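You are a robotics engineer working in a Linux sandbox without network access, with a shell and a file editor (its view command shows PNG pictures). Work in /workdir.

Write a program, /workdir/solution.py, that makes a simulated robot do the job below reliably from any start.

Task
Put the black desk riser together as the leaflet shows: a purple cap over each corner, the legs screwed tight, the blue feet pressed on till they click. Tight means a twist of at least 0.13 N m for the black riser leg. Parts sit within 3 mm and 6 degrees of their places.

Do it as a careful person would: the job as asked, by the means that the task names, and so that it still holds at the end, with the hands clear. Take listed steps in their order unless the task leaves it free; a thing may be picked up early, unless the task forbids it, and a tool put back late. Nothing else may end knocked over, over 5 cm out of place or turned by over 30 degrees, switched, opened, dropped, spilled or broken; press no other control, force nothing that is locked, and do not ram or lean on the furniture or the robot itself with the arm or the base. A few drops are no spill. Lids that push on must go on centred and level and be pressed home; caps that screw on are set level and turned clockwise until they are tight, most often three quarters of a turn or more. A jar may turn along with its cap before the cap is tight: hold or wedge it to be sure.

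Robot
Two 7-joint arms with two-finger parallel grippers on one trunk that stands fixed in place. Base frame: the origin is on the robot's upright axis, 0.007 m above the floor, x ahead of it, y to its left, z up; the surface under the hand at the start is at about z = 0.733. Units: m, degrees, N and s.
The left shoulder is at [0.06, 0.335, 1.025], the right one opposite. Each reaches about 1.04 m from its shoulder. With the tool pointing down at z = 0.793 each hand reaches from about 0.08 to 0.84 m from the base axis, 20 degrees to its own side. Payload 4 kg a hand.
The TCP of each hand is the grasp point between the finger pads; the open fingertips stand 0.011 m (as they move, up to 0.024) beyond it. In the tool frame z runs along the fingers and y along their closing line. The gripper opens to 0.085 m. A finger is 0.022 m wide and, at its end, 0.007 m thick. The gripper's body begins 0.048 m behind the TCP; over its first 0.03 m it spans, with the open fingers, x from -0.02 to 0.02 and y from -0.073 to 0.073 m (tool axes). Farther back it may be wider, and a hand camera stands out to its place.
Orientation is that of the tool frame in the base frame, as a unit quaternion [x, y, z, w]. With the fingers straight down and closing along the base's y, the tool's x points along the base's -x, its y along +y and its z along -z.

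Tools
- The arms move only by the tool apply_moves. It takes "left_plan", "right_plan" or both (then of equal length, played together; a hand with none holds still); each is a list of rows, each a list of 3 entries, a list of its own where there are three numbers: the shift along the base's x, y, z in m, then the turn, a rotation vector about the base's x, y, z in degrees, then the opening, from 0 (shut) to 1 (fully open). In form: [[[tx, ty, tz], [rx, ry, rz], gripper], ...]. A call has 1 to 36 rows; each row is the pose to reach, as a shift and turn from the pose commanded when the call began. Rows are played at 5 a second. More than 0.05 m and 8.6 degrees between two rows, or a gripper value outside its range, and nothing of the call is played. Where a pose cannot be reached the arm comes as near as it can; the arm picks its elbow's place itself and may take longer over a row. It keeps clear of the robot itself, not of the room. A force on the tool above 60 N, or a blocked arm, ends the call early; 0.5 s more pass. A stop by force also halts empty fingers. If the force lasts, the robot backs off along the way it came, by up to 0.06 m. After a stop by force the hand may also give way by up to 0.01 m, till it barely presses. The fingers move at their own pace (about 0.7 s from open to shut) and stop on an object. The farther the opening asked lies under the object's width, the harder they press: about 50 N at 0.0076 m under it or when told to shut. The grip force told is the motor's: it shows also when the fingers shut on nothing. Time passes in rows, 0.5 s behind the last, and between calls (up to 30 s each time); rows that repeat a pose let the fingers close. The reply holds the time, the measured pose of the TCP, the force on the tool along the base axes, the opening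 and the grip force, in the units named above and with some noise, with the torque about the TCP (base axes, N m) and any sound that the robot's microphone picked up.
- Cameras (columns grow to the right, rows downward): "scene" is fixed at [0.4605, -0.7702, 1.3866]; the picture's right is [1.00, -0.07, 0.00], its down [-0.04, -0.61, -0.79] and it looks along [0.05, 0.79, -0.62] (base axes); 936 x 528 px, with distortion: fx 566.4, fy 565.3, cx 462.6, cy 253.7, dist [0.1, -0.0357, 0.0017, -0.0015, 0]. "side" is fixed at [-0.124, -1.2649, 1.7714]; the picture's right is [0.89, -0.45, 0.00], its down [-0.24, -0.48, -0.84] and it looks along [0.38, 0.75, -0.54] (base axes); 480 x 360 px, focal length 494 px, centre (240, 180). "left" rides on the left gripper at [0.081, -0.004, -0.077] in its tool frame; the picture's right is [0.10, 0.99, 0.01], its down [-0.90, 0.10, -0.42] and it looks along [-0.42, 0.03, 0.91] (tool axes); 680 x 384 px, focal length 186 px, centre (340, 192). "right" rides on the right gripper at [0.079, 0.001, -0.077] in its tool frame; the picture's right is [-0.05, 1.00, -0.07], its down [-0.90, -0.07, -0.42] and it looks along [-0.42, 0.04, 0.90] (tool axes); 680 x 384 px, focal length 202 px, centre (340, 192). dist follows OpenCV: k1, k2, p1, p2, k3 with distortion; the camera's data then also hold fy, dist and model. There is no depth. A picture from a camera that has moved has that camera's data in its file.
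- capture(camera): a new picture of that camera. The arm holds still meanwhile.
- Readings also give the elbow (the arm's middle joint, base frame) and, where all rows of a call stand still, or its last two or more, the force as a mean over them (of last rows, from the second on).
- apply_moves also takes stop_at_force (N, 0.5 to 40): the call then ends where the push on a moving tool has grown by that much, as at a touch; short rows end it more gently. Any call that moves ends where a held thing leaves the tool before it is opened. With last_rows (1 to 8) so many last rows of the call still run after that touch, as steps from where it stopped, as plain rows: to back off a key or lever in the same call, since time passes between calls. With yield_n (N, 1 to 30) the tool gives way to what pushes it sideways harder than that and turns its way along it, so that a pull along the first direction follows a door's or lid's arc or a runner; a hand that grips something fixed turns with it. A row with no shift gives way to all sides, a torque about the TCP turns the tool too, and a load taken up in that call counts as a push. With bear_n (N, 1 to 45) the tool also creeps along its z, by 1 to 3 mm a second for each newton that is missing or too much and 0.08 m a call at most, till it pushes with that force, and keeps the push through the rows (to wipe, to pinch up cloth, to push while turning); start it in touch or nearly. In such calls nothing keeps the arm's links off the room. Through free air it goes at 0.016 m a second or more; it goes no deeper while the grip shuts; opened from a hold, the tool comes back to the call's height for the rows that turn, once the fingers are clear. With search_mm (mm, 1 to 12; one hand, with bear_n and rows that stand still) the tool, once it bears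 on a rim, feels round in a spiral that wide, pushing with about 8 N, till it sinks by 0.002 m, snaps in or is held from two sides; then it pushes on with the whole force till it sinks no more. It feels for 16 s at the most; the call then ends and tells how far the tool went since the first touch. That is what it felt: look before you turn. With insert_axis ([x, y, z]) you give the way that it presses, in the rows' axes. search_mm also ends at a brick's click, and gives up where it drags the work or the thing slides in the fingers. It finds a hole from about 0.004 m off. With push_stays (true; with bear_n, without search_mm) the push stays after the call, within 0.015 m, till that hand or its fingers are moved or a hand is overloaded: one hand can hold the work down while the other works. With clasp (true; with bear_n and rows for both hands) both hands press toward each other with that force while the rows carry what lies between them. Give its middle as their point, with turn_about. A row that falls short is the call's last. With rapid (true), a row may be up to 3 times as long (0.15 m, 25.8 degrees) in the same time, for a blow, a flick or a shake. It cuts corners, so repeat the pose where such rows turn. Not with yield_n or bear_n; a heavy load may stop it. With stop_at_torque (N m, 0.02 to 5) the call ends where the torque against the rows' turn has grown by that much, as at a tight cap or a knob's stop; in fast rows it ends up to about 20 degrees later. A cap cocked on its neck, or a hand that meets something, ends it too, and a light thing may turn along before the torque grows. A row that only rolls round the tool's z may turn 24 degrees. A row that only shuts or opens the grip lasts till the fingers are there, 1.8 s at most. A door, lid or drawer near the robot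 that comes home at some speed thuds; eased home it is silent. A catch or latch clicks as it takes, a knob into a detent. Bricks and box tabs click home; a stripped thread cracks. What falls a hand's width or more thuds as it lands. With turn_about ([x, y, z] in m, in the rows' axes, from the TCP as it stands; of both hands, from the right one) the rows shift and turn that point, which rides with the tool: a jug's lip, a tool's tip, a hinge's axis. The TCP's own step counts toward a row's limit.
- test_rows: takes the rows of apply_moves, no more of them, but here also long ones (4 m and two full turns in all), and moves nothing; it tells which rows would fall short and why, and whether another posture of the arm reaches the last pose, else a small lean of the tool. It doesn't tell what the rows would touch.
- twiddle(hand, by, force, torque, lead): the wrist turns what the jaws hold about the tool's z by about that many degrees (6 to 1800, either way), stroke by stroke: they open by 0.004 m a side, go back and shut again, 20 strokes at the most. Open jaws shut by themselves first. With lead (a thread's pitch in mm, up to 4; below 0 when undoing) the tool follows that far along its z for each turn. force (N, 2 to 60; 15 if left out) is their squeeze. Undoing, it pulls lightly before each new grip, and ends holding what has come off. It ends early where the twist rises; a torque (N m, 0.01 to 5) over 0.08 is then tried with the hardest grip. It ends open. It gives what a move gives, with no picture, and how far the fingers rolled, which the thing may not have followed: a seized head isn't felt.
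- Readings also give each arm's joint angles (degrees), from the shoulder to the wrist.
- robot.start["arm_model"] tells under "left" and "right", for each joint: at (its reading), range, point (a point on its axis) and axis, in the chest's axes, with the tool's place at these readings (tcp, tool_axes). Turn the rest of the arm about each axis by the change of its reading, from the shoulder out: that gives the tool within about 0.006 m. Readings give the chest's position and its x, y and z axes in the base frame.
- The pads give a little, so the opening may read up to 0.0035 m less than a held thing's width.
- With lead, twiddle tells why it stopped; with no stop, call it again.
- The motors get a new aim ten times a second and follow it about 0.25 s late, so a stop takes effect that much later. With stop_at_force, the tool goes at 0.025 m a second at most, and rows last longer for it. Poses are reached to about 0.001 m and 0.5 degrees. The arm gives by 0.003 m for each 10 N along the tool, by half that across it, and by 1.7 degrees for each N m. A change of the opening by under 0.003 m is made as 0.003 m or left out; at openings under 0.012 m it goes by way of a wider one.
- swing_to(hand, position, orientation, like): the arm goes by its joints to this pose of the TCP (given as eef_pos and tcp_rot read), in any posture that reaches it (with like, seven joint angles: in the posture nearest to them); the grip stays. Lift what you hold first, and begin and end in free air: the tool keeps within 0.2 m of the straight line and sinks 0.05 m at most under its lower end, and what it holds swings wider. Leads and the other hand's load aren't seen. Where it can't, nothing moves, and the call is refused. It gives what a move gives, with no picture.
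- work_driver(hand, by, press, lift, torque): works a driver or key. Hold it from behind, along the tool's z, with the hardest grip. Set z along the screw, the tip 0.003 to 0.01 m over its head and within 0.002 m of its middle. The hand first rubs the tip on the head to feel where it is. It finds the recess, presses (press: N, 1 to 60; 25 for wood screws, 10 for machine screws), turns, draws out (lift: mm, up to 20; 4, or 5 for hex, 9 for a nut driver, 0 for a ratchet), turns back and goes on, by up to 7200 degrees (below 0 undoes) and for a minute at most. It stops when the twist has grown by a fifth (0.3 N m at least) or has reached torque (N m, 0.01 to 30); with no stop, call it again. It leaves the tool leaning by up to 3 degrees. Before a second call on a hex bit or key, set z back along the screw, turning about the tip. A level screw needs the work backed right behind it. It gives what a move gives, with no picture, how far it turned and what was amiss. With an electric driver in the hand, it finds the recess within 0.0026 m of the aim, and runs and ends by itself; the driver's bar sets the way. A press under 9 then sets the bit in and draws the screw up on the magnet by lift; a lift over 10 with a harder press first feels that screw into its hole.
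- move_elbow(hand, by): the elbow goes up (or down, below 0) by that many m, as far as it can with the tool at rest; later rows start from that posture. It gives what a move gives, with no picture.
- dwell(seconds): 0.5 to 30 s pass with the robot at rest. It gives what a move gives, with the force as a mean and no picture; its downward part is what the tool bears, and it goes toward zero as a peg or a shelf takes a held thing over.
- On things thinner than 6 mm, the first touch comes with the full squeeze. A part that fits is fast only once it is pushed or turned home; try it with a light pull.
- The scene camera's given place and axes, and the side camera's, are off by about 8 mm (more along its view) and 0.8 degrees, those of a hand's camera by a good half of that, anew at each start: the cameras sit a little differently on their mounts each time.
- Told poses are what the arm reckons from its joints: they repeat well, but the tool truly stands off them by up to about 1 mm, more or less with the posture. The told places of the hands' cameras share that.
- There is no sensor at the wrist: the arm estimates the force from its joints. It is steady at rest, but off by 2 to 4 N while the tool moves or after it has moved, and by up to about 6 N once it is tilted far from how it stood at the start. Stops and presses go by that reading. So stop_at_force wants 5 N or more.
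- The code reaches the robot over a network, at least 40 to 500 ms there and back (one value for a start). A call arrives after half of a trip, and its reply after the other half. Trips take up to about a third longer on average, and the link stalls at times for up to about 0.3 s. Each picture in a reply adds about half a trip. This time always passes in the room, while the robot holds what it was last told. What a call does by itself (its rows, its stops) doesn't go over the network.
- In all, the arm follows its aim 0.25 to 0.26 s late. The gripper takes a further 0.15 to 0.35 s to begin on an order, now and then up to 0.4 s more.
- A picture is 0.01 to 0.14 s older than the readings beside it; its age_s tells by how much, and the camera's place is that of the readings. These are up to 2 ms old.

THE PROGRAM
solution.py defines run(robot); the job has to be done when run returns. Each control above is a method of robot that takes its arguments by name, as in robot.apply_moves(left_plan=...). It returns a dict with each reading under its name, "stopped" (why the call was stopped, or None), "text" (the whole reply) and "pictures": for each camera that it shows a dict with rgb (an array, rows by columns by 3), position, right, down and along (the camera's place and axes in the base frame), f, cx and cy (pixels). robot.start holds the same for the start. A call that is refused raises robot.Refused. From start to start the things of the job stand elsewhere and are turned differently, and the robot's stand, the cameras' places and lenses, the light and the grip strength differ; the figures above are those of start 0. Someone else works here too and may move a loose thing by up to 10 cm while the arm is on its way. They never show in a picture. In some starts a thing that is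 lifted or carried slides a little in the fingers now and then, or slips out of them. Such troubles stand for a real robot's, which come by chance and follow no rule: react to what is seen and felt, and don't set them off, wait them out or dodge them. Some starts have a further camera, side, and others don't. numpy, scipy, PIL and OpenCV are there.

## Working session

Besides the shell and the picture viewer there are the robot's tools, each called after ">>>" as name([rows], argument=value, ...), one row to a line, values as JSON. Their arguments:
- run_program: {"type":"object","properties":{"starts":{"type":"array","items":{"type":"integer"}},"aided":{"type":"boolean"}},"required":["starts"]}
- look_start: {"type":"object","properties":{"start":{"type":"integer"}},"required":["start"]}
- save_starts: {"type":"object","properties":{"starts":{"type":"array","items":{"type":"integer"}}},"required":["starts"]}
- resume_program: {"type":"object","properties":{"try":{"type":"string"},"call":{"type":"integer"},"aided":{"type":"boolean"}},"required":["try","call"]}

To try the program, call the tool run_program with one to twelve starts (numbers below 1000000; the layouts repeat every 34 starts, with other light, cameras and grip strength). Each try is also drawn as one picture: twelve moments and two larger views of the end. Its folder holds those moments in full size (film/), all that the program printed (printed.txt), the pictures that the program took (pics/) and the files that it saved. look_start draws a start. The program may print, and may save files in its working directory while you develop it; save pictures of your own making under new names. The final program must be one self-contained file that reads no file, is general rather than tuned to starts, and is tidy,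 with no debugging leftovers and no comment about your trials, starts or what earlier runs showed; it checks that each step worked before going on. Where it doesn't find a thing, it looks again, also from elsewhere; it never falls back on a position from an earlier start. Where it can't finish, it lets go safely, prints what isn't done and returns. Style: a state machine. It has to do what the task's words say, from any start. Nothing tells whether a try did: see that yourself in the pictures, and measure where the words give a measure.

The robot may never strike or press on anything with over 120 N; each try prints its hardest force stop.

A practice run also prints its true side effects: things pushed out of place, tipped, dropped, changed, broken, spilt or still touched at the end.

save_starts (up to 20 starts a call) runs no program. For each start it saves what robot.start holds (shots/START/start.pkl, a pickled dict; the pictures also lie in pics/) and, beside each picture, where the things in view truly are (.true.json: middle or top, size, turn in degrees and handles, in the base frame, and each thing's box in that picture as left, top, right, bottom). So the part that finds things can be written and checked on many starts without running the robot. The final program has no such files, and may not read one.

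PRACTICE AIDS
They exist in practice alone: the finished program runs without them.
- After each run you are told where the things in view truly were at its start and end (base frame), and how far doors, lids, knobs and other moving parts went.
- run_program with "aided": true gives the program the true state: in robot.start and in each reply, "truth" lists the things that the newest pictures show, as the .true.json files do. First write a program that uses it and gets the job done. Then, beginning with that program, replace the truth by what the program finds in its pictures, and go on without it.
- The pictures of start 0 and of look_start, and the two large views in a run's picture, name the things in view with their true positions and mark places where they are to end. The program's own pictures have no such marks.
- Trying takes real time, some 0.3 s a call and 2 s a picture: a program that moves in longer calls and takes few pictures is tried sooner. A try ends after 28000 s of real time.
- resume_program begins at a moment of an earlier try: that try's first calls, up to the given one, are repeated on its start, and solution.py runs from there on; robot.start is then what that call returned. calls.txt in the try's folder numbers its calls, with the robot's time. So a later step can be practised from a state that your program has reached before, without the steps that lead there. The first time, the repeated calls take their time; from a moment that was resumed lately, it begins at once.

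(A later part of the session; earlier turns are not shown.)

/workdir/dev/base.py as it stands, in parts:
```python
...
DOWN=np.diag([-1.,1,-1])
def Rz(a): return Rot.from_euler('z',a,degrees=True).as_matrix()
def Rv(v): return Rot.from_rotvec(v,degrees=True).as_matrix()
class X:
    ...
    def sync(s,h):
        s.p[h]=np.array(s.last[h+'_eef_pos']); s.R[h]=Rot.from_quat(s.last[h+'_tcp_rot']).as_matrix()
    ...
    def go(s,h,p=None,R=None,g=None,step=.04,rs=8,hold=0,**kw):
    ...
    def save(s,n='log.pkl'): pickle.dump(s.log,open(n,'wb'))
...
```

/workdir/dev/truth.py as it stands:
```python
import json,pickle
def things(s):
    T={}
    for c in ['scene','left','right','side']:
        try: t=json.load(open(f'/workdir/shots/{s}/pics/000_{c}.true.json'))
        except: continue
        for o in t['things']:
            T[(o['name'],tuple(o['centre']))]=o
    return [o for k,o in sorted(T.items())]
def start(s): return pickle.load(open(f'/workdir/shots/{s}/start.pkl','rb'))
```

>>> resume_program(try="006_start0", call=32, aided=true)

```text
start 0: the program ran to its end; ended at 232 s after 34 calls; force stops 0; side effects: the hand isn't clear of riser leg; picture: runs/007_start0/film.png
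truly, at the start (base frame, m): black riser top middle [0.522, -0.028, 0.745], turned -90.0 degrees; purple corner cap middle [0.578, 0.415, 0.748], turned 101.0 degrees; purple corner cap middle [0.744, 0.261, 0.748], turned 105.0 degrees; purple corner cap middle [0.486, 0.424, 0.748], turned -65.0 degrees; purple corner cap middle [0.516, 0.253, 0.757], turned 82.0 degrees; black riser leg middle [0.583, -0.295, 0.804], turned -61.0 degrees; blue foot middle [0.591, 0.325, 0.755], turned -149.0 degrees; black riser leg middle [0.573, -0.416, 0.804], turned 123.0 degrees; blue foot middle [0.384, 0.012, 0.746], turned 126.0 degrees; black riser leg middle [0.502, -0.297, 0.804], turned 28.0 degrees; blue foot middle [0.651, -0.295, 0.755], turned -114.0 degrees; black riser leg middle [0.49, -0.367, 0.804], turned -6.0 degrees; blue foot middle [0.645, -0.369, 0.755], turned 55.0 degrees; corner cap board middle [0.54, 0.273, 0.748], turned -93.0 degrees; leg board middle [0.51, -0.336, 0.743], turned -97.0 degrees
truly, at the end (base frame, m): black riser top middle [0.516, -0.027, 0.745], turned -91.0 degrees; purple corner cap middle [0.578, 0.415, 0.748], turned 101.0 degrees; purple corner cap middle [0.744, 0.261, 0.748], turned 105.0 degrees; purple corner cap middle [0.437, 0.111, 0.749], turned 88.0 degrees; purple corner cap middle [0.516, 0.253, 0.757], turned 82.0 degrees; black riser leg middle [0.583, -0.295, 0.804], turned -61.0 degrees; blue foot middle [0.591, 0.325, 0.755], turned -149.0 degrees; black riser leg middle [0.573, -0.416, 0.804], turned 123.0 degrees; blue foot middle [0.384, 0.012, 0.746], turned 126.0 degrees; black riser leg middle [0.442, 0.106, 0.811], turned 155.0 degrees; blue foot middle [0.651, -0.295, 0.755], turned -114.0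 degrees; black riser leg middle [0.49, -0.367, 0.804], turned -6.0 degrees; blue foot middle [0.645, -0.369, 0.755], turned 55.0 degrees; corner cap board middle [0.54, 0.273, 0.748], turned -93.0 degrees
6, 0.8634] yaw 91.0 [2.2, 1.3, -1.0] [-0.18, 0.3, 0.2] 0.0203 None []
     [([0.519, -0.027, 0.745], -90.0), ([0.437, 0.11, 0.749], 90.0), ([0.442, 0.105, 0.811], 158.0)]
turn 167.6 [0.4421, 0.105, 0.8634] yaw 88.1 [1.6, 0.8, -0.1] [0.0, 0.03, 0.07] 0.0203 None []
     [([0.519, -0.027, 0.745], -90.0), ([0.436, 0.11, 0.749], 90.0), ([0.442, 0.105, 0.811], 158.0)]
turn 169.4 [0.442, 0.1045, 0.8634] yaw 84.8 [-0.6, 0.0, 0.9] [-0.28, 0.21, 0.18] 0.0203 None []
     [([0.519, -0.027, 0.745], -90.0), ([0.436, 0.11, 0.749], 90.0), ([0.442, 0.105, 0.811], 158.0)]
turn 171.3 [0.4419, 0.1049, 0.8634] yaw 81.6 [0.5, 1.1, -0.7] [0.02, 0.01, 0.04] 0.0203 None []
     [([0.519, -0.027, 0.745], -90.0), ([0.436, 0.11, 0.749], 90.0), ([0.441, 0.105, 0.811], 157.0)]
turn 173.3 [0.4416, 0.1041, 0.8635] yaw 78.7 [1.3, 0.5, -0.1] [-0.03, 0.12, -0.09] 0.0203 None []
     [([0.519, -0.027, 0.745], -90.0), ([0.436, 0.11, 0.749], 90.0), ([0.441, 0.105, 0.811], 157.0)]
turn 175.2 [0.4417, 0.1042, 0.8635] yaw 75.7 [0.8, -0.1, 0.3] [-0.15, 0.12, 0.23] 0.0199 None []
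     [([0.519, -0.027, 0.745], -90.0), ([0.436, 0.11, 0.749], 90.0), ([0.441, 0.105, 0.811], 157.0)]
turn 177.0 [0.4417, 0.1042, 0.8635] yaw 73.2 [2.5, -0.1, -1.4] [-0.01, 0.38, 0.13] 0.0203 None []
     [([0.519, -0.027, 0.745], -90.0), ([0.436, 0.11, 0.749], 90.0), ([0.441, 0.105, 0.811], 157.0)]
turn 178.9 [0.4418, 0.1043, 0.8635] yaw 70.0 [1.4, -0.7, -0.8] [0.03, 0.3, 0.34] 0.0203 None []
     [([0.518, -0.027, 0.745], -90.0), ([0.436, 0.11, 0.749], 90.0), ([0.442, 0.105, 0.811], 156.0)]
open 182.2 [0.4418, 0.1043, 0.8635] yaw 69.2 [1.3, -0.6, -0.8] [-0.06, 0.25, 0.04] 0.0339 None []
     [([0.518, -0.027, 0.745], -90.0), ([0.436, 0.11, 0.749], 90.0), ([0.442, 0.105, 0.811], 156.0)]
tw0.2 196.8 [0.442, 0.1044, 0.8637] yaw 39.5 [0.5, 0.2, 0.0] [-0.17, 0.2, 0.11] 0.0311 None ['fingers rolled: 30.0', 'strokes: 2']
     [([0.518, -0.027, 0.745], -91.0), ([0.437, 0.11, 0.749], 89.0), ([0.442, 0.105, 0.811], 156.0)]
tw0.3 217.4 [0.4417, 0.1055, 0.8633] yaw 88.7 [-0.1, 0.3, -1.4] [-0.18, 0.13, -0.02] 0.0311 the twist at the wrist rose to the torque asked for ['fingers rolled: 2.0', 'strokes: 2']
     [([0.517, -0.027, 0.745], -91.0), ([0.436, 0.11, 0.749], 89.0), ([0.441, 0.105, 0.811], 156.0)]
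tw0.5 232.0 [0.442, 0.1056, 0.8635] yaw 59.2 [0.5, 0.5, -1.2] [-0.2, 0.2, 0.07] 0.0311 None ['fingers rolled: 30.0', 'strokes: 2']
     [([0.516, -0.027, 0.745], -91.0), ([0.437, 0.111, 0.749], 88.0), ([0.442, 0.106, 0.811], 155.0)]
```

```bash
cd /workdir; head -12 runs/007_start0/printed.txt
```

```text
shut 156.7 [0.442, 0.1044, 0.8634] yaw 105.5 [0.3, -0.6, -0.7] [-0.1, 0.02, 0.09] 0.0203 None []
turn 158.2 [0.442, 0.1044, 0.8634] yaw 102.7 [0.8, 0.4, 0.2] [-0.36, 0.43, 0.25] 0.0203 None []
     [([0.519, -0.027, 0.745], -90.0), ([0.436, 0.109, 0.749], 90.0), ([0.442, 0.105, 0.811], 164.0)]
turn 160.0 [0.442, 0.1044, 0.8634] yaw 100.0 [0.5, -0.1, 0.8] [-0.31, 0.39, 0.28] 0.0199 None []
     [([0.519, -0.027, 0.745], -90.0), ([0.437, 0.11, 0.749], 90.0), ([0.442, 0.105, 0.811], 162.0)]
turn 161.9 [0.442, 0.1046, 0.8634] yaw 97.0 [1.4, 0.1, 0.1] [-0.25, 0.5, 0.31] 0.0199 None []
     [([0.519, -0.027, 0.745], -90.0), ([0.436, 0.109, 0.749], 90.0), ([0.442, 0.105, 0.811], 161.0)]
turn 163.9 [0.442, 0.1046, 0.8634] yaw 93.8 [0.3, 0.0, -0.1] [-0.2, 0.08, 0.31] 0.0203 None []
     [([0.519, -0.027, 0.745], -90.0), ([0.436, 0.11, 0.749], 90.0), ([0.442, 0.105, 0.811], 160.0)]
turn 165.7 [0.4421, 0.1046, 0.8634] yaw 91.0 [2.2, 1.3, -1.0] [-0.18, 0.3, 0.2] 0.0203 None []
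     [([0.519, -0.027, 0.745], -90.0), ([0.437, 0.11, 0.749], 90.0), ([0.442, 0.105, 0.811], 158.0)]
turn 167.6 [0.4421, 0.105, 0.8634] yaw 88.1 [1.6, 0.8, -0.1] [0.0, 0.03, 0.07] 0.0203 None []
```

>>> save_starts(starts=[34,35,36,39,46,50,53,60,62,67,80,114])

```text
shots/34: start.pkl, pics/000_scene.true.json, pics/000_right.true.json, pics/000_left.true.json, pics/000_side.true.json
shots/35: start.pkl, pics/000_scene.true.json, pics/000_right.true.json, pics/000_left.true.json, pics/000_side.true.json
shots/36: start.pkl, pics/000_scene.true.json, pics/000_right.true.json, pics/000_left.true.json, pics/000_side.true.json
shots/39: start.pkl, pics/000_scene.true.json, pics/000_right.true.json, pics/000_left.true.json, pics/000_side.true.json
shots/46: start.pkl, pics/000_scene.true.json, pics/000_right.true.json, pics/000_left.true.json, pics/000_side.true.json
shots/50: start.pkl, pics/000_scene.true.json, pics/000_right.true.json, pics/000_left.true.json, pics/000_side.true.json
shots/53: start.pkl, pics/000_scene.true.json, pics/000_right.true.json, pics/000_left.true.json, pics/000_side.true.json
shots/60: start.pkl, pics/000_scene.true.json, pics/000_right.true.json, pics/000_left.true.json, pics/000_side.true.json
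shots/62: start.pkl, pics/000_scene.true.json, pics/000_right.true.json, pics/000_left.true.json, pics/000_side.true.json
shots/67: start.pkl, pics/000_scene.true.json, pics/000_right.true.json, pics/000_left.true.json, pics/000_side.true.json
shots/80: start.pkl, pics/000_scene.true.json, pics/000_right.true.json, pics/000_left.true.json, pics/000_side.true.json
shots/114: start.pkl, pics/000_scene.true.json, pics/000_right.true.json, pics/000_left.true.json, pics/000_side.true.json
```

```bash
cd /workdir
cat > /tmp/a.py <<'E'
import sys; sys.path.insert(0,'/workdir/dev')
from truth import *
import numpy as np
m=start(0)['arm_model']['left']; P=np.array(m['point']); print(np.linalg.norm(P[3]-P[1]),np.linalg.norm(P[5]-P[3]),np.linalg.norm(P[5]-m['tcp']))
SL=np.array([.06,.33]);SR=np.array([.06,-.33])
def d(p): return '%d/%d'%(100*np.linalg.norm(p[:2]-SL),100*np.linalg.norm(p[:2]-SR))
def mx(T,n): return round(max(min(np.linalg.norm(o['centre'][:2]-SL),np.linalg.norm(o['centre'][:2]-SR)) for o in T if n in o['name']),2)
for s in range(34):
    T=things(s); top=[o for o in T if 'top' in o['name']][0]; k=top['size'][0]/.3; a=np.radians(top['yaw']); u=np.array([np.cos(a),np.sin(a)]);v=np.array([-u[1],u[0]])
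    print(s,[d(top['centre'][:2]+k*(i*.1224*u+j*.0723*v)) for j in(-1,1) for i in(-1,1)],mx(T,'purple'),mx(T,'riser leg'),mx(T,'foot'))
E
python3 /tmp/a.py
```

```text
0.42072915278121625 0.3144246173568475 0.30950143779956824
0 ['44/57', '62/42', '58/69', '72/56'] 0.69 0.52 0.59
1 ['38/69', '50/51', '52/78', '61/63'] 0.51 0.52 0.64
2 ['52/67', '65/51', '67/78', '78/65'] 0.72 0.61 0.64
3 ['48/57', '61/39', '62/67', '73/52'] 0.66 0.47 0.74
4 ['43/66', '55/51', '56/75', '65/62'] 0.53 0.6 0.65
5 ['60/57', '70/39', '74/66', '82/52'] 0.76 0.54 0.78
6 ['45/67', '63/60', '57/80', '72/74'] 0.59 0.65 0.61
7 ['46/67', '61/58', '57/79', '70/71'] 0.69 0.63 0.48
8 ['55/60', '73/54', '65/73', '81/68'] 0.68 0.62 0.71
9 ['56/67', '59/46', '70/73', '72/55'] 0.6 0.5 0.77
10 ['42/63', '61/50', '55/75', '71/65'] 0.52 0.6 0.63
11 ['54/60', '69/45', '68/71', '80/59'] 0.76 0.57 0.7
12 ['55/80', '66/69', '68/91', '78/82'] 0.6 0.8 0.72
13 ['57/64', '70/51', '70/74', '81/64'] 0.64 0.63 0.75
14 ['52/58', '67/45', '64/68', '77/59'] 0.66 0.57 0.65
15 ['55/49', '75/42', '65/61', '83/56'] 0.66 0.49 0.78
16 ['38/66', '56/54', '51/78', '65/68'] 0.56 0.57 0.44
17 ['50/53', '70/43', '62/65', '78/57'] 0.69 0.62 0.69
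18 ['49/66', '63/51', '64/77', '75/64'] 0.71 0.62 0.73
19 ['46/77', '64/73', '57/90', '72/87'] 0.72 0.77 0.58
20 ['56/52', '70/39', '69/63', '80/52'] 0.59 0.54 0.68
21 ['43/63', '59/46', '58/74', '70/60'] 0.65 0.61 0.59
22 ['43/74', '54/58', '57/84', '66/71'] 0.59 0.67 0.55
23 ['50/67', '68/59', '62/80', '77/73'] 0.6 0.67 0.75
24 ['61/72', '66/54', '75/80', '79/65'] 0.72 0.72 0.55
25 ['48/68', '62/55', '61/80', '73/69'] 0.56 0.63 0.69
26 ['57/77', '67/62', '72/88', '80/75'] 0.75 0.74 0.73
27 ['36/69', '51/52', '51/80', '62/65'] 0.61 0.62 0.68
28 ['50/71', '64/58', '64/83', '76/72'] 0.73 0.68 0.78
29 ['58/66', '75/58', '71/80', '86/73'] 0.7 0.7 0.85
30 ['50/65', '64/49', '65/77', '76/63'] 0.73 0.61 0.75
31 ['40/68', '55/54', '53/79', '65/68'] 0.57 0.67 0.69
32 ['60/58', '76/48', '73/70', '86/62'] 0.72 0.62 0.68
33 ['37/72', '55/61', '51/85', '65/76'] 0.64 0.67 0.57
```

```bash
cd /workdir && cat > /tmp/a.py <<'E'
import sys; sys.path.insert(0,'/workdir/dev')
from truth import *
import numpy as np
for s in (0,34,12,46,80,114,16,50,28,62):
    T=things(s); d=start(s); print(s,list(d['pictures']),d['left_eef_pos'],[o['size'][0] for o in T if 'top' in o['name']],' '.join('%s(%d,%d,%d,%d)'%(o['name'].split()[-1],o['centre'][0]*1000,o['centre'][1]*1000,o['yaw'],o['tilt']) for o in T))
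E
python3 /tmp/a.py
```

```text
0 ['scene', 'right', 'left', 'side'] [0.4335, 0.154, 1.0704] [0.323] leg(490,-367,-6,0) leg(502,-297,28,0) leg(573,-416,123,0) leg(583,-295,-61,0) top(522,-28,-90,0) foot(384,12,126,0) foot(591,325,-149,0) foot(645,-369,55,0) foot(651,-295,-114,0) board(540,273,-93,0) board(510,-336,-97,0) cap(486,424,-65,0) cap(516,253,82,0) cap(578,415,101,0) cap(744,261,105,0)
34 ['scene', 'right', 'left', 'side'] [0.5133, 0.1795, 1.0404] [0.323] leg(490,-367,-6,0) leg(502,-297,28,0) leg(573,-416,123,0) leg(583,-295,-61,0) top(522,-28,-90,0) foot(384,12,126,0) foot(591,325,-149,0) foot(645,-369,55,0) foot(651,-295,-114,0) board(540,273,-93,0) board(510,-336,-97,0) cap(486,424,-65,0) cap(516,253,82,0) cap(578,415,101,0) cap(744,261,105,0) leaflet(882,-69,-84,0)
12 ['scene', 'right', 'left', 'side'] [0.4371, 0.3234, 1.0699] [0.291] leg(747,-117,61,0) leg(757,-207,-107,0) leg(805,-137,155,0) leg(849,-225,2,0) top(699,154,-78,0) foot(583,-293,143,0) foot(698,-277,179,0) foot(734,529,35,0) foot(779,421,57,0) board(572,402,-79,0) cap(449,378,-13,0) cap(469,505,-73,30) cap(567,483,92,4) cap(659,345,-165,0)
46 ['scene', 'right', 'left', 'side'] [0.5316, 0.399, 0.998] [0.291] leg(747,-117,61,0) leg(757,-207,-107,0) leg(805,-137,155,0) leg(849,-225,2,0) top(699,154,-78,0) foot(583,-293,143,0) foot(698,-277,179,0) foot(734,529,35,0) foot(779,421,57,0) board(572,402,-79,0) cap(449,378,-13,0) cap(473,502,-71,13) cap(567,483,92,4) cap(659,345,-165,0)
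80 ['scene', 'right', 'left', 'side'] [0.5045, 0.2948, 0.9884] [0.291] leg(747,-117,61,0) leg(757,-207,-107,0) leg(805,-137,155,0) leg(849,-225,2,0) top(699,154,-78,0) foot(583,-293,143,0) foot(698,-277,179,0) foot(734,529,35,0) foot(779,421,57,0) board(572,402,-79,0) cap(449,378,-13,0) cap(469,504,-73,30) cap(567,483,92,4) cap(659,345,-165,0)
114 ['scene', 'right', 'left', 'side'] [0.5048, 0.3722, 0.968] [0.291] leg(747,-117,61,0) leg(757,-207,-107,0) leg(805,-137,155,0) leg(849,-225,2,0) top(699,154,-78,0) foot(583,-293,143,0) foot(698,-277,179,0) foot(734,529,35,0) foot(779,421,57,0) board(572,402,-79,0) cap(449,378,-13,0) cap(473,503,-71,13) cap(567,483,92,4) cap(659,345,-165,0)
16 ['scene', 'right', 'left', 'side'] [0.5077, 0.4272, 1.0378] [0.303] leg(513,-113,-94,0) leg(531,-189,133,0) leg(579,-105,-103,0) leg(589,-190,176,0) top(540,129,-73,0) foot(287,369,94,88) foot(368,554,69,0) foot(370,-60,-39,0) foot(493,-238,44,0) board(441,416,-83,0) board(532,-161,-80,0) cap(263,452,88,12) cap(334,143,127,0) cap(455,565,-21,0) cap(613,403,-68,0) leaflet(793,142,-85,0)
50 ['scene', 'right', 'left', 'side'] [0.4429, 0.474, 1.0533] [0.303] leg(513,-113,-94,0) leg(531,-189,133,0) leg(579,-105,-103,0) leg(589,-190,176,0) top(540,129,-73,0) foot(289,369,95,88) foot(368,554,69,0) foot(370,-60,-39,0) foot(493,-238,44,0) board(441,416,-83,0) board(532,-161,-80,0) cap(264,451,83,12) cap(334,143,127,0) cap(455,565,-21,0) cap(613,403,-68,0)
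28 ['scene', 'right', 'left', 'side'] [0.5477, 0.3271, 1.006] [0.313] leg(638,-268,62,0) leg(641,-177,-71,0) leg(721,-267,178,0) leg(721,-160,162,0) top(635,75,-82,0) foot(703,343,-114,0) foot(769,307,-113,0) foot(805,-240,-93,0) foot(813,-135,101,90) board(633,373,-78,0) cap(564,361,-162,0) cap(614,483,-85,29) cap(711,495,83,9) cap(790,393,-18,9)
62 ['scene', 'right', 'left', 'side'] [0.4821, 0.2502, 1.016] [0.313] leg(638,-268,62,0) leg(641,-177,-71,0) leg(721,-267,178,0) leg(721,-160,162,0) top(635,75,-82,0) foot(703,343,-114,0) foot(769,307,-113,0) foot(805,-240,-93,0) foot(811,-134,93,88) board(633,373,-78,0) cap(564,361,-162,0) cap(614,484,-83,29) cap(713,494,84,9) cap(790,392,-17,9)
```

```bash
cd /workdir
cat dev/base.py - > solution.py <<'E'
def run(robot):
    x=X(robot)
    def cap(h,tag,name=None):
        r=x.cap(h,tag); r['read']=x.last
        print('    ',[(o['centre'],o['yaw'],o['tilt']) for o in r['truth'] if 'top' in o['name'] or 'leg' in o['name'] and np.hypot(o['centre'][0]-.444,o['centre'][1]-.103)<.04])
    h='right'
    def sh(tag):
        r=x.last; print(tag,r['t'],r['right_eef_pos'],r['right_ft_force'],r['right_torque'][2],r['right_width'],r['right_grip_force'],(r['stopped'] or '')[:50],end='')
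    g=(.0199-.0015)/.085
    x.go(h,x.p[h]-[0,0,.001],Rz(-90)@x.R[h],rs=23); sh('first'); cap(h,'t')
    for k in range(2):
        x.go(h,g=.36); x.go(h,R=Rz(150)@x.R[h],rs=23); x.go(h,g=g); sh('shut');print()
        x.go(h,R=Rz(-150)@x.R[h],rs=23,stop_at_torque=.15); sh('v'); cap(h,'t')
    x.go(h,g=.4); x.go(h,R=Rz(-130)@DOWN)
    c=np.array([.4435,.103,.858])
    def P(a):
        R=Rz(-131+a)@DOWN@Rv([0,30,0]); return c-.008*R[:,2],R
    def arc(a0,a1,**kw):
        n=int(np.ceil(abs(a1-a0)/8.5)); rows=[]
        for a in np.linspace(a0,a1,n+1)[1:]:
            p,R=P(a); rows.append([(p-x.p[h]).tolist(),Rot.from_matrix(R@x.R[h].T).as_rotvec(degrees=True).tolist(),x.g[h]])
        x.last=robot.apply_moves(right_plan=rows,**kw); x.p[h]=p; x.R[h]=R
        if x.last['stopped']:
            x.sync(h); return a0+Rot.from_matrix(x.R[h]@P(a0)[1].T).as_rotvec(degrees=True)[2]
        return a1
    x.go(h,*P(0)); print(P(0)[1][:,2]); a=0
    for k in range(11):
        a=arc(a,55); x.go(h,g=g); a=arc(a,-55,stop_at_torque=.15); sh('tilt %d'%a); x.go(h,g=.36); cap(h,'t')
    for k in range(4):
        a=arc(a,15); x.go(h,g=0); a=arc(a,-15,stop_at_torque=.25); sh('hard %d'%a); x.go(h,g=.36); cap(h,'t')
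    x.save()
E
```

```text
(no output)
```

>>> resume_program(try="006_start0", call=24, aided=true)

```text
start 0: the program ran to its end; ended at 163 s after 90 calls; force stops 0; side effects: the hand isn't clear of riser leg; picture: runs/009_start0/film.png
truly, at the start (base frame, m): black riser top middle [0.522, -0.028, 0.745], turned -90.0 degrees; purple corner cap middle [0.578, 0.415, 0.748], turned 101.0 degrees; purple corner cap middle [0.744, 0.261, 0.748], turned 105.0 degrees; purple corner cap middle [0.486, 0.424, 0.748], turned -65.0 degrees; purple corner cap middle [0.516, 0.253, 0.757], turned 82.0 degrees; black riser leg middle [0.583, -0.295, 0.804], turned -61.0 degrees; blue foot middle [0.591, 0.325, 0.755], turned -149.0 degrees; black riser leg middle [0.573, -0.416, 0.804], turned 123.0 degrees; blue foot middle [0.384, 0.012, 0.746], turned 126.0 degrees; black riser leg middle [0.502, -0.297, 0.804], turned 28.0 degrees; blue foot middle [0.651, -0.295, 0.755], turned -114.0 degrees; black riser leg middle [0.49, -0.367, 0.804], turned -6.0 degrees; blue foot middle [0.645, -0.369, 0.755], turned 55.0 degrees; corner cap board middle [0.54, 0.273, 0.748], turned -93.0 degrees; leg board middle [0.51, -0.336, 0.743], turned -97.0 degrees
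truly, at the end (base frame, m): black riser top middle [0.523, -0.027, 0.745], turned -89.0 degrees; purple corner cap middle [0.578, 0.415, 0.748], turned 101.0 degrees; purple corner cap middle [0.744, 0.261, 0.748], turned 105.0 degrees; purple corner cap middle [0.439, 0.109, 0.749], turned 91.0 degrees; purple corner cap middle [0.516, 0.253, 0.757], turned 82.0 degrees; black riser leg middle [0.583, -0.295, 0.804], turned -61.0 degrees; blue foot middle [0.591, 0.325, 0.755], turned -149.0 degrees; black riser leg middle [0.573, -0.416, 0.804], turned 123.0 degrees; blue foot middle [0.384, 0.012, 0.746], turned 126.0 degrees; black riser leg middle [0.444, 0.103, 0.813], turned 57.0 degrees; blue foot middle [0.651, -0.295, 0.755], turned -114.0 degrees; black riser leg middle [0.49, -0.367, 0.804], turned -6.0 degrees; blue foot middle [0.645, -0.369, 0.755], turned 55.0 degrees; corner cap board middle [0.54, 0.273, 0.748], turned -93.0 degrees
13.0, 0)]
tilt 27 82.0 [0.4431, 0.0988, 0.865] [1.7, 0.7, -1.4] 0.23 0.0199 18.8 stopped in row 5 (right hand): the torque grew by      [([0.521, -0.028, 0.745], -90.0, 0), ([0.444, 0.104, 0.814], 85.0, 0)]
tilt 39 88.1 [0.4437, 0.0996, 0.865] [0.3, 1.6, -1.0] 0.13 0.0203 18.2 stopped in row 3 (right hand): the torque grew by      [([0.521, -0.027, 0.745], -90.0, 0), ([0.443, 0.104, 0.814], 70.0, 0)]
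tilt 20 94.0 [0.4427, 0.0988, 0.8649] [1.8, 0.3, -0.8] 0.18 0.0203 18.1 stopped in row 6 (right hand): the torque grew by      [([0.522, -0.027, 0.745], -90.0, 0), ([0.444, 0.104, 0.814], 36.0, 0)]
tilt 6 101.0 [0.4419, 0.0997, 0.8655] [0.1, 1.0, 0.2] 0.22 0.0203 17.9 stopped in row 7 (right hand): the torque grew by      [([0.522, -0.028, 0.745], -90.0, 0), ([0.444, 0.103, 0.813], -12.0, 0)]
tilt 7 108.7 [0.4413, 0.1004, 0.8651] [-0.1, 1.5, -1.5] 0.15 0.0199 18.6 stopped in row 7 (right hand): the torque grew by      [([0.521, -0.027, 0.745], -90.0, 0), ([0.443, 0.103, 0.813], -60.0, 0)]
tilt 21 115.3 [0.4436, 0.0982, 0.865] [0.6, -1.0, -1.3] 0.03 0.0203 17.9 stopped in row 6 (right hand): the torque grew by      [([0.522, -0.028, 0.745], -90.0, 0), ([0.444, 0.103, 0.813], -94.0, 0)]
tilt 32 121.6 [0.4428, 0.1002, 0.8645] [-0.4, -0.1, -1.3] 0.05 0.0203 18.0 stopped in row 5 (right hand): the torque grew by      [([0.522, -0.028, 0.745], -89.0, 0), ([0.443, 0.103, 0.813], -117.0, 0)]
tilt 9 128.6 [0.4414, 0.1002, 0.8658] [0.9, 2.0, 0.4] 0.28 0.0203 18.0 stopped in row 6 (right hand): the torque grew by      [([0.522, -0.027, 0.745], -89.0, 0), ([0.443, 0.103, 0.813], -163.0, 0)]
tilt 11 137.6 [0.444, 0.0986, 0.864] [-0.2, 0.7, -0.5] 0.05 0.0203 18.2 stopped in row 7 (right hand): the torque grew by      [([0.523, -0.027, 0.745], -90.0, 0), ([0.445, 0.103, 0.813], 155.0, 0)]
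hard -1 143.5 [0.4392, 0.1017, 0.8651] [1.0, 0.1, -0.3] 0.28 0.0203 49.9 stopped in row 3 (right hand): the torque grew by      [([0.521, -0.025, 0.745], -89.0, 0), ([0.442, 0.105, 0.813], 138.0, 0)]
hard -6 149.3 [0.4414, 0.1003, 0.8657] [0.7, 1.2, 0.2] 0.24 0.0203 49.4 stopped in row 4 (right hand): the torque grew by      [([0.523, -0.027, 0.745], -90.0, 0), ([0.445, 0.104, 0.813], 117.0, 0)]
hard -15 155.4 [0.4402, 0.1007, 0.865] [1.1, -0.1, -1.3] 0.24 0.0203 50.1      [([0.523, -0.027, 0.745], -89.0, 0), ([0.444, 0.104, 0.813], 87.0, 0)]
hard -15 161.4 [0.4402, 0.1005, 0.8646] [0.6, 0.0, -0.4] 0.28 0.0203 49.8      [([0.523, -0.027, 0.745], -89.0, 0), ([0.444, 0.103, 0.813], 57.0, 0)]
```

```bash
cd /workdir; head -10 runs/008_start0/printed.txt
```

```text
head: cannot open 'runs/008_start0/printed.txt' for reading: No such file or directory
```

```bash
cd /workdir && head -8 runs/009_start0/printed.txt; ls runs; tail -3 runs/009_start0/calls.txt
```

```text
first 40.6 [0.4434, 0.1035, 0.8649] [0.3, 0.0, 1.6] 0.1 0.0199 50.0      [([0.52, -0.028, 0.745], -90.0, 0), ([0.443, 0.104, 0.814], -93.0, 0)]
shut 46.5 [0.4437, 0.1029, 0.8638] [1.3, 0.0, 0.5] -0.05 0.0203 18.6 
v 47.8 [0.4432, 0.1029, 0.8638] [1.6, 0.0, 0.1] 0.05 0.0203 18.1 stopped in row 3 (right hand): the torque grew by      [([0.521, -0.027, 0.745], -90.0, 0), ([0.443, 0.104, 0.814], -117.0, 0)]
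shut 54.3 [0.4435, 0.103, 0.8638] [-0.9, 0.4, 0.0] -0.02 0.0203 18.2 
v 57.3 [0.4436, 0.103, 0.8635] [1.6, -0.5, -0.3] 0.1 0.0203 18.4 stopped in row 5 (right hand): the torque grew by      [([0.521, -0.028, 0.745], -90.0, 0), ([0.444, 0.103, 0.814], 162.0, 0)]
[ 0.32802951  0.37735479 -0.8660254 ]
tilt 29 69.6 [0.4431, 0.0988, 0.8646] [0.6, 0.3, -1.1] 0.19 0.0203 18.7 stopped in row 5 (right hand): the torque grew by      [([0.521, -0.028, 0.745], -90.0, 0), ([0.443, 0.103, 0.814], 138.0, 0)]
tilt 30 75.6 [0.4431, 0.0998, 0.8648] [0.5, 0.5, 0.0] 0.2 0.0203 17.7 stopped in row 4 (right hand): the torque grew by      [([0.521, -0.027, 0.745], -90.0, 0), ([0.443, 0.104, 0.814], 113.0, 0)]
003_start0
004_start0
005_start0
006_start0
007_start0
009_start0
112 161.4 s apply_moves
113 162.7 s apply_moves
114 162.9 s capture
```

```bash
cd /workdir
cat dev/base.py - > solution.py <<'E'
def run(robot):
    x=X(robot)
    def cap(h,tag,name=None):
        r=x.cap(h,tag); r['read']=x.last
        print('    ',[(o['centre'],o['yaw']) for o in r['truth'] if 'top' in o['name'] or 'leg' in o['name'] and np.hypot(o['centre'][0]-.444,o['centre'][1]-.103)<.04])
    h='right'
    def sh(tag):
        r=x.last; print(tag,r['t'],r['right_eef_pos'][2],round(x.p[h][2],4),r['right_ft_force'][2],r['right_torque'][2],r['right_grip_force'],(r['stopped'] or '')[:50],end=''); cap(h,'')
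    x.go(h,R=Rz(90)@x.R[h],rs=23); p0=x.p[h].copy()
    x.go(h,g=0); sh('shut')
    for d in(.003,.006): x.go(h,p0-[0,0,d],hold=3); sh('load')
    x.go(h,hold=10); sh('wait')
    for k in range(7): x.go(h,R=Rz(-34)@x.R[h],rs=8.5,hold=2); sh('turn')
    for g,ds in((0,(.003,.006,.009,.012,.015)),(.0184/.085,(.001,.002,.003,.005,.007))):
        x.go(h,g=.36); x.go(h,p0); x.go(h,g=g); sh('shut')
        for d in ds: x.go(h,p0-[0,0,d],hold=3); sh('load')
    x.save()
E
```

```text
(no output)
```

>>> resume_program(try="006_start0", call=30, aided=true)

```text
start 0: the program ran to its end; ended at 181 s after 51 calls; force stops 0; side effects: riser leg is still touched; picture: runs/010_start0/film.png
truly, at the start (base frame, m): black riser top middle [0.522, -0.028, 0.745], turned -90.0 degrees; purple corner cap middle [0.578, 0.415, 0.748], turned 101.0 degrees; purple corner cap middle [0.744, 0.261, 0.748], turned 105.0 degrees; purple corner cap middle [0.486, 0.424, 0.748], turned -65.0 degrees; purple corner cap middle [0.516, 0.253, 0.757], turned 82.0 degrees; black riser leg middle [0.583, -0.295, 0.804], turned -61.0 degrees; blue foot middle [0.591, 0.325, 0.755], turned -149.0 degrees; black riser leg middle [0.573, -0.416, 0.804], turned 123.0 degrees; blue foot middle [0.384, 0.012, 0.746], turned 126.0 degrees; black riser leg middle [0.502, -0.297, 0.804], turned 28.0 degrees; blue foot middle [0.651, -0.295, 0.755], turned -114.0 degrees; black riser leg middle [0.49, -0.367, 0.804], turned -6.0 degrees; blue foot middle [0.645, -0.369, 0.755], turned 55.0 degrees; corner cap board middle [0.54, 0.273, 0.748], turned -93.0 degrees; leg board middle [0.51, -0.336, 0.743], turned -97.0 degrees
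truly, at the end (base frame, m): black riser top middle [0.522, -0.026, 0.745], turned -91.0 degrees; purple corner cap middle [0.578, 0.415, 0.748], turned 101.0 degrees; purple corner cap middle [0.744, 0.261, 0.748], turned 105.0 degrees; purple corner cap middle [0.44, 0.111, 0.749], turned 90.0 degrees; purple corner cap middle [0.516, 0.253, 0.757], turned 82.0 degrees; black riser leg middle [0.583, -0.295, 0.804], turned -61.0 degrees; blue foot middle [0.591, 0.325, 0.755], turned -149.0 degrees; black riser leg middle [0.573, -0.416, 0.804], turned 123.0 degrees; blue foot middle [0.384, 0.012, 0.746], turned 126.0 degrees; black riser leg middle [0.445, 0.106, 0.811], turned -144.0 degrees; blue foot middle [0.651, -0.295, 0.755], turned -114.0 degrees; black riser leg middle [0.49, -0.367, 0.804], turned -6.0 degrees; blue foot middle [0.645, -0.369, 0.755], turned 55.0 degrees; corner cap board middle [0.54, 0.273, 0.748], turned -93.0 degrees
.521, -0.027, 0.745], -90.0), ([0.443, 0.104, 0.811], -3.0)]
load 132.7 0.8636 0.8602 4.3 -0.04 49.5      [([0.521, -0.027, 0.745], -90.0), ([0.443, 0.105, 0.811], -3.0)]
load 134.6 0.8636 0.8572 9.1 -0.04 50.2      [([0.521, -0.027, 0.745], -90.0), ([0.443, 0.105, 0.811], -3.0)]
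wait 137.8 0.8636 0.8572 9.0 -0.05 50.0      [([0.521, -0.027, 0.745], -90.0), ([0.443, 0.105, 0.811], -3.0)]
turn 140.1 0.8635 0.8572 10.5 0.17 50.0      [([0.521, -0.027, 0.745], -90.0), ([0.443, 0.105, 0.811], -37.0)]
turn 142.3 0.8634 0.8572 9.7 0.14 49.8      [([0.521, -0.027, 0.745], -90.0), ([0.444, 0.105, 0.811], -71.0)]
turn 144.8 0.8634 0.8572 8.9 0.15 49.9      [([0.521, -0.027, 0.745], -90.0), ([0.444, 0.105, 0.811], -105.0)]
turn 147.4 0.8635 0.8572 9.3 0.01 49.9      [([0.521, -0.026, 0.745], -90.0), ([0.444, 0.105, 0.811], -139.0)]
turn 149.5 0.8635 0.8635 9.6 0.09 50.2      [([0.522, -0.029, 0.745], -90.0), ([0.445, 0.102, 0.811], -144.0)]
turn 150.7 0.8635 0.8635 10.9 0.12 49.8      [([0.522, -0.029, 0.745], -90.0), ([0.445, 0.102, 0.811], -144.0)]
turn 152.1 0.8635 0.8635 10.9 0.12 49.4      [([0.522, -0.029, 0.745], -90.0), ([0.445, 0.102, 0.811], -144.0)]
shut 157.1 0.857 0.8632 -0.5 0.09 49.7      [([0.521, -0.026, 0.745], -90.0), ([0.445, 0.106, 0.811], -145.0)]
load 159.0 0.857 0.8602 4.3 0.08 50.2      [([0.521, -0.026, 0.745], -90.0), ([0.445, 0.106, 0.811], -145.0)]
load 160.9 0.8571 0.8572 8.6 0.05 49.3      [([0.521, -0.026, 0.745], -90.0), ([0.445, 0.106, 0.811], -145.0)]
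load 162.7 0.857 0.8542 13.8 0.06 49.8      [([0.521, -0.026, 0.745], -91.0), ([0.445, 0.106, 0.811], -145.0)]
load 164.6 0.857 0.8512 18.8 0.03 50.3      [([0.521, -0.026, 0.745], -91.0), ([0.445, 0.106, 0.811], -145.0)]
load 166.6 0.857 0.8482 23.7 0.03 50.1      [([0.521, -0.026, 0.745], -91.0), ([0.445, 0.106, 0.811], -145.0)]
shut 171.2 0.8569 0.8632 0.1 0.08 18.8      [([0.522, -0.026, 0.745], -91.0), ([0.445, 0.106, 0.811], -144.0)]
load 173.2 0.8569 0.8622 2.8 0.06 18.6      [([0.522, -0.026, 0.745], -91.0), ([0.445, 0.106, 0.811], -144.0)]
load 175.1 0.8569 0.8612 4.7 0.05 19.1      [([0.522, -0.026, 0.745], -91.0), ([0.445, 0.106, 0.811], -144.0)]
load 176.9 0.8569 0.8602 6.5 0.07 19.0      [([0.522, -0.026, 0.745], -91.0), ([0.445, 0.106, 0.811], -144.0)]
load 178.8 0.8569 0.8582 9.3 0.08 18.7      [([0.522, -0.026, 0.745], -91.0), ([0.445, 0.106, 0.811], -144.0)]
load 180.6 0.856 0.8562 12.0 0.07 18.7      [([0.522, -0.026, 0.745], -91.0), ([0.445, 0.106, 0.811], -144.0)]
```

```bash
cd /workdir; head -8 $(ls -d runs/* | tail -1)/printed.txt
```

```text
shut 130.8 0.8636 0.8632 -0.2 -0.05 49.9      [([0.521, -0.027, 0.745], -90.0), ([0.443, 0.104, 0.811], -3.0)]
load 132.7 0.8636 0.8602 4.3 -0.04 49.5      [([0.521, -0.027, 0.745], -90.0), ([0.443, 0.105, 0.811], -3.0)]
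load 134.6 0.8636 0.8572 9.1 -0.04 50.2      [([0.521, -0.027, 0.745], -90.0), ([0.443, 0.105, 0.811], -3.0)]
wait 137.8 0.8636 0.8572 9.0 -0.05 50.0      [([0.521, -0.027, 0.745], -90.0), ([0.443, 0.105, 0.811], -3.0)]
turn 140.1 0.8635 0.8572 10.5 0.17 50.0      [([0.521, -0.027, 0.745], -90.0), ([0.443, 0.105, 0.811], -37.0)]
turn 142.3 0.8634 0.8572 9.7 0.14 49.8      [([0.521, -0.027, 0.745], -90.0), ([0.444, 0.105, 0.811], -71.0)]
turn 144.8 0.8634 0.8572 8.9 0.15 49.9      [([0.521, -0.027, 0.745], -90.0), ([0.444, 0.105, 0.811], -105.0)]
turn 147.4 0.8635 0.8572 9.3 0.01 49.9      [([0.521, -0.026, 0.745], -90.0), ([0.444, 0.105, 0.811], -139.0)]
```

```bash
cd /workdir && cat dev/base.py - > solution.py <<'E'
def run(robot):
    x=X(robot)
    def cap(h,tag,name=None):
        r=x.cap(h,tag); r['read']=x.last
        print('    ',[(o['centre'],o['yaw']) for o in r['truth'] if 'top' in o['name'] or 'cap' not in o['name'] and np.hypot(o['centre'][0]-.444,o['centre'][1]-.103)<.04]); return r['truth']
    h='right'
    def sh(tag):
        r=x.last; print(tag,r['t'],r[h+'_eef_pos'][2],round(x.p[h][2],4),r[h+'_ft_force'][2],r[h+'_torque'][2],r[h+'_grip_force'],[l[:150] for l in r['text'].split('\n') if not l.startswith(('t:','left_','right_','chest',h+' joints'))],end=''); return cap(h,tag)
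    x.go(h,R=Rz(120)@x.R[h],rs=23); x.go(h,R=Rz(140)@x.R[h],rs=23); p0=x.p[h].copy()
    x.go(h,g=0); sh('shut')
    for d in(.008,): x.go(h,p0-[0,0,d],hold=3); sh('load')
    for k in range(8): x.go(h,R=Rz(-34 if k<4 else -20)@x.R[h],rs=8.5,hold=2); sh('turn')
    for k in range(2): x.go(h,R=Rz(-20)@x.R[h],rs=8.5,hold=2); sh('turn')
    x.go(h,g=.36); x.go(h,p0); x.go(h,g=0)
    for d in (.015,.018,.021,.024): x.go(h,p0-[0,0,d],hold=3); sh('load')
    x.go(h,p0-[0,0,.005]); x.go(h,g=.4)
    x.go(h,x.p[h]+[0,0,.07]); T=sh('legdone')
    st=np.r_[[o for o in T if 'leg' in o['name'] and o['centre'][1]>0][0]['centre'][:2],.7454]
    x.go(h,[.45,-.3,1.0],Rz(150)@DOWN)
    h='left'
    p=np.array([.591,.325,.778])
    x.go(h,p,step=.01); x.go(h,g=0); x.go(h,p+[0,0,.15]); x.go(h,st+[0,0,.18]); x.go(h,st+[0,0,.127+.036+.004]); sh('foothover')
    x.go(h,st+[0,0,.127+.005],step=.003,stop_at_force=6); sh('down')
    p0=x.p[h].copy()
    for d in (.003,.006,.009,.012,.015,.018): x.go(h,p0-[0,0,d],hold=2); sh('press')
    x.go(h,p0-[0,0,.005]); x.go(h,g=.55); x.go(h,st+[0,0,.2]); sh('footdone')
    x.save()
E
```

```text
(no output)
```

>>> resume_program(try="006_start0", call=30, aided=true)

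```text
start 0: the program ran to its end; ended at 203 s after 66 calls; force stops 0; side effects: none; picture: runs/011_start0/film.png
truly, at the start (base frame, m): black riser top middle [0.522, -0.028, 0.745], turned -90.0 degrees; purple corner cap middle [0.578, 0.415, 0.748], turned 101.0 degrees; purple corner cap middle [0.744, 0.261, 0.748], turned 105.0 degrees; purple corner cap middle [0.486, 0.424, 0.748], turned -65.0 degrees; purple corner cap middle [0.516, 0.253, 0.757], turned 82.0 degrees; black riser leg middle [0.583, -0.295, 0.804], turned -61.0 degrees; blue foot middle [0.591, 0.325, 0.755], turned -149.0 degrees; black riser leg middle [0.573, -0.416, 0.804], turned 123.0 degrees; blue foot middle [0.384, 0.012, 0.746], turned 126.0 degrees; black riser leg middle [0.502, -0.297, 0.804], turned 28.0 degrees; blue foot middle [0.651, -0.295, 0.755], turned -114.0 degrees; black riser leg middle [0.49, -0.367, 0.804], turned -6.0 degrees; blue foot middle [0.645, -0.369, 0.755], turned 55.0 degrees; corner cap board middle [0.54, 0.273, 0.748], turned -93.0 degrees; leg board middle [0.51, -0.336, 0.743], turned -97.0 degrees
truly, at the end (base frame, m): black riser top middle [0.519, -0.028, 0.745], turned -90.0 degrees; purple corner cap middle [0.578, 0.415, 0.748], turned 101.0 degrees; purple corner cap middle [0.744, 0.261, 0.748], turned 105.0 degrees; purple corner cap middle [0.436, 0.108, 0.749], turned 90.0 degrees; purple corner cap middle [0.516, 0.253, 0.757], turned 82.0 degrees; black riser leg middle [0.583, -0.295, 0.804], turned -61.0 degrees; blue foot middle [0.442, 0.103, 0.865], turned -147.0 degrees; black riser leg middle [0.573, -0.416, 0.804], turned 123.0 degrees; blue foot middle [0.384, 0.012, 0.746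], turned 126.0 degrees; black riser leg middle [0.442, 0.103, 0.811], turned 159.0 degrees; blue foot middle [0.651, -0.295, 0.755], turned -114.0 degrees; black riser leg middle [0.49, -0.367, 0.804], turned -6.0 degrees; blue foot middle [0.645, -0.369, 0.755], turned 55.0 degrees; leg board middle [0.51, -0.336, 0.743], turned -97.0 degrees; corner cap board middle [0.54, 0.273, 0.748], turned -93.0 degrees
1.2 0.8626 0.8552 9.5 0.24 50.0 []     [([0.521, -0.026, 0.745], -90.0), ([0.444, 0.105, 0.811], 165.0)]
turn 153.3 0.8622 0.8552 9.3 0.19 50.1 []     [([0.521, -0.026, 0.745], -90.0), ([0.444, 0.105, 0.811], 162.0)]
turn 155.3 0.8616 0.8552 6.6 0.22 49.9 []     [([0.52, -0.029, 0.745], -90.0), ([0.444, 0.103, 0.811], 161.0)]
turn 157.4 0.8611 0.8552 7.1 0.18 50.1 []     [([0.52, -0.029, 0.745], -90.0), ([0.444, 0.103, 0.811], 158.0)]
load 163.5 0.8636 0.8482 21.6 0.0 50.0 []     [([0.52, -0.028, 0.745], -90.0), ([0.444, 0.104, 0.811], 158.0)]
load 165.3 0.8636 0.8452 25.5 -0.05 49.3 []     [([0.52, -0.028, 0.745], -90.0), ([0.444, 0.104, 0.811], 158.0)]
load 167.2 0.8591 0.8422 23.6 -0.08 49.7 []     [([0.521, -0.027, 0.745], -90.0), ([0.444, 0.104, 0.811], 158.0)]
load 169.1 0.8586 0.8392 28.8 -0.05 50.1 []     [([0.521, -0.027, 0.745], -90.0), ([0.444, 0.104, 0.811], 158.0)]
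legdone 173.0 0.9288 0.9282 -0.4 -0.06 0.0 []     [([0.519, -0.029, 0.745], -90.0), ([0.442, 0.103, 0.811], 159.0)]
foothover 185.4 0.9122 0.9124 1.1 -0.06 50.0 []     [([0.519, -0.029, 0.745], -90.0), ([0.442, 0.103, 0.89], -149.0), ([0.442, 0.103, 0.811], 159.0)]
down 188.4 0.8889 0.8889 2.3 0.05 49.8 ["stopped in row 10 (left hand): the force on the tool changed by as much as was asked; the commanded pose now lies on the row's line, as far along as t"]     [([0.519, -0.028, 0.745], -90.0), ([0.442, 0.103, 0.866], -149.0), ([0.442, 0.103, 0.811], 159.0)]
press 190.1 0.8888 0.8859 7.4 0.05 49.6 []     [([0.519, -0.028, 0.745], -90.0), ([0.442, 0.103, 0.866], -149.0), ([0.442, 0.103, 0.811], 159.0)]
press 191.8 0.8886 0.8829 13.5 0.06 49.9 []     [([0.519, -0.028, 0.745], -90.0), ([0.442, 0.103, 0.866], -149.0), ([0.442, 0.103, 0.811], 159.0)]
press 193.4 0.8879 0.8799 17.7 -0.01 49.3 ['heard: snap']     [([0.519, -0.028, 0.745], -90.0), ([0.442, 0.103, 0.865], -149.0), ([0.442, 0.103, 0.811], 159.0)]
press 195.1 0.8879 0.8769 23.4 -0.02 49.7 []     [([0.519, -0.028, 0.745], -90.0), ([0.442, 0.103, 0.865], -149.0), ([0.442, 0.103, 0.811], 159.0)]
press 196.8 0.8874 0.8739 29.0 0.0 49.8 []     [([0.519, -0.028, 0.745], -90.0), ([0.442, 0.103, 0.865], -149.0), ([0.442, 0.103, 0.811], 159.0)]
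press 198.6 0.8851 0.8709 28.0 -0.05 49.8 []     [([0.519, -0.028, 0.745], -90.0), ([0.442, 0.103, 0.865], -147.0), ([0.442, 0.103, 0.811], 159.0)]
footdone 202.5 0.9457 0.9454 -0.7 -0.25 0.1 []     [([0.519, -0.028, 0.745], -90.0), ([0.442, 0.103, 0.865], -147.0), ([0.442, 0.103, 0.811], 159.0)]
```

```bash
cd /workdir; head -17 $(ls -d runs/* | tail -1)/printed.txt
```

```text
shut 134.1 0.8631 0.8632 1.0 0.02 50.0 []     [([0.521, -0.027, 0.745], -90.0), ([0.443, 0.104, 0.811], -3.0)]
load 135.9 0.8631 0.8552 13.7 0.03 50.2 []     [([0.521, -0.027, 0.745], -90.0), ([0.443, 0.104, 0.811], -3.0)]
turn 138.2 0.863 0.8552 12.2 0.05 50.2 []     [([0.521, -0.027, 0.745], -90.0), ([0.443, 0.104, 0.811], -37.0)]
turn 140.5 0.8629 0.8552 13.1 0.06 49.9 []     [([0.521, -0.027, 0.745], -90.0), ([0.443, 0.104, 0.811], -71.0)]
turn 142.8 0.8627 0.8552 10.8 0.09 50.0 []     [([0.521, -0.027, 0.745], -90.0), ([0.444, 0.105, 0.811], -105.0)]
turn 145.0 0.8628 0.8552 10.0 0.13 49.9 []     [([0.521, -0.026, 0.745], -90.0), ([0.444, 0.105, 0.811], -139.0)]
turn 147.1 0.8628 0.8552 9.4 0.07 49.8 []     [([0.521, -0.026, 0.745], -90.0), ([0.444, 0.105, 0.811], -159.0)]
turn 149.2 0.8627 0.8552 10.8 0.1 49.7 []     [([0.521, -0.026, 0.745], -90.0), ([0.444, 0.105, 0.811], -179.0)]
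turn 151.2 0.8626 0.8552 9.5 0.24 50.0 []     [([0.521, -0.026, 0.745], -90.0), ([0.444, 0.105, 0.811], 165.0)]
turn 153.3 0.8622 0.8552 9.3 0.19 50.1 []     [([0.521, -0.026, 0.745], -90.0), ([0.444, 0.105, 0.811], 162.0)]
turn 155.3 0.8616 0.8552 6.6 0.22 49.9 []     [([0.52, -0.029, 0.745], -90.0), ([0.444, 0.103, 0.811], 161.0)]
turn 157.4 0.8611 0.8552 7.1 0.18 50.1 []     [([0.52, -0.029, 0.745], -90.0), ([0.444, 0.103, 0.811], 158.0)]
load 163.5 0.8636 0.8482 21.6 0.0 50.0 []     [([0.52, -0.028, 0.745], -90.0), ([0.444, 0.104, 0.811], 158.0)]
load 165.3 0.8636 0.8452 25.5 -0.05 49.3 []     [([0.52, -0.028, 0.745], -90.0), ([0.444, 0.104, 0.811], 158.0)]
load 167.2 0.8591 0.8422 23.6 -0.08 49.7 []     [([0.521, -0.027, 0.745], -90.0), ([0.444, 0.104, 0.811], 158.0)]
load 169.1 0.8586 0.8392 28.8 -0.05 50.1 []     [([0.521, -0.027, 0.745], -90.0), ([0.444, 0.104, 0.811], 158.0)]
legdone 173.0 0.9288 0.9282 -0.4 -0.06 0.0 []     [([0.519, -0.029, 0.745], -90.0), ([0.442, 0.103, 0.811], 159.0)]
```

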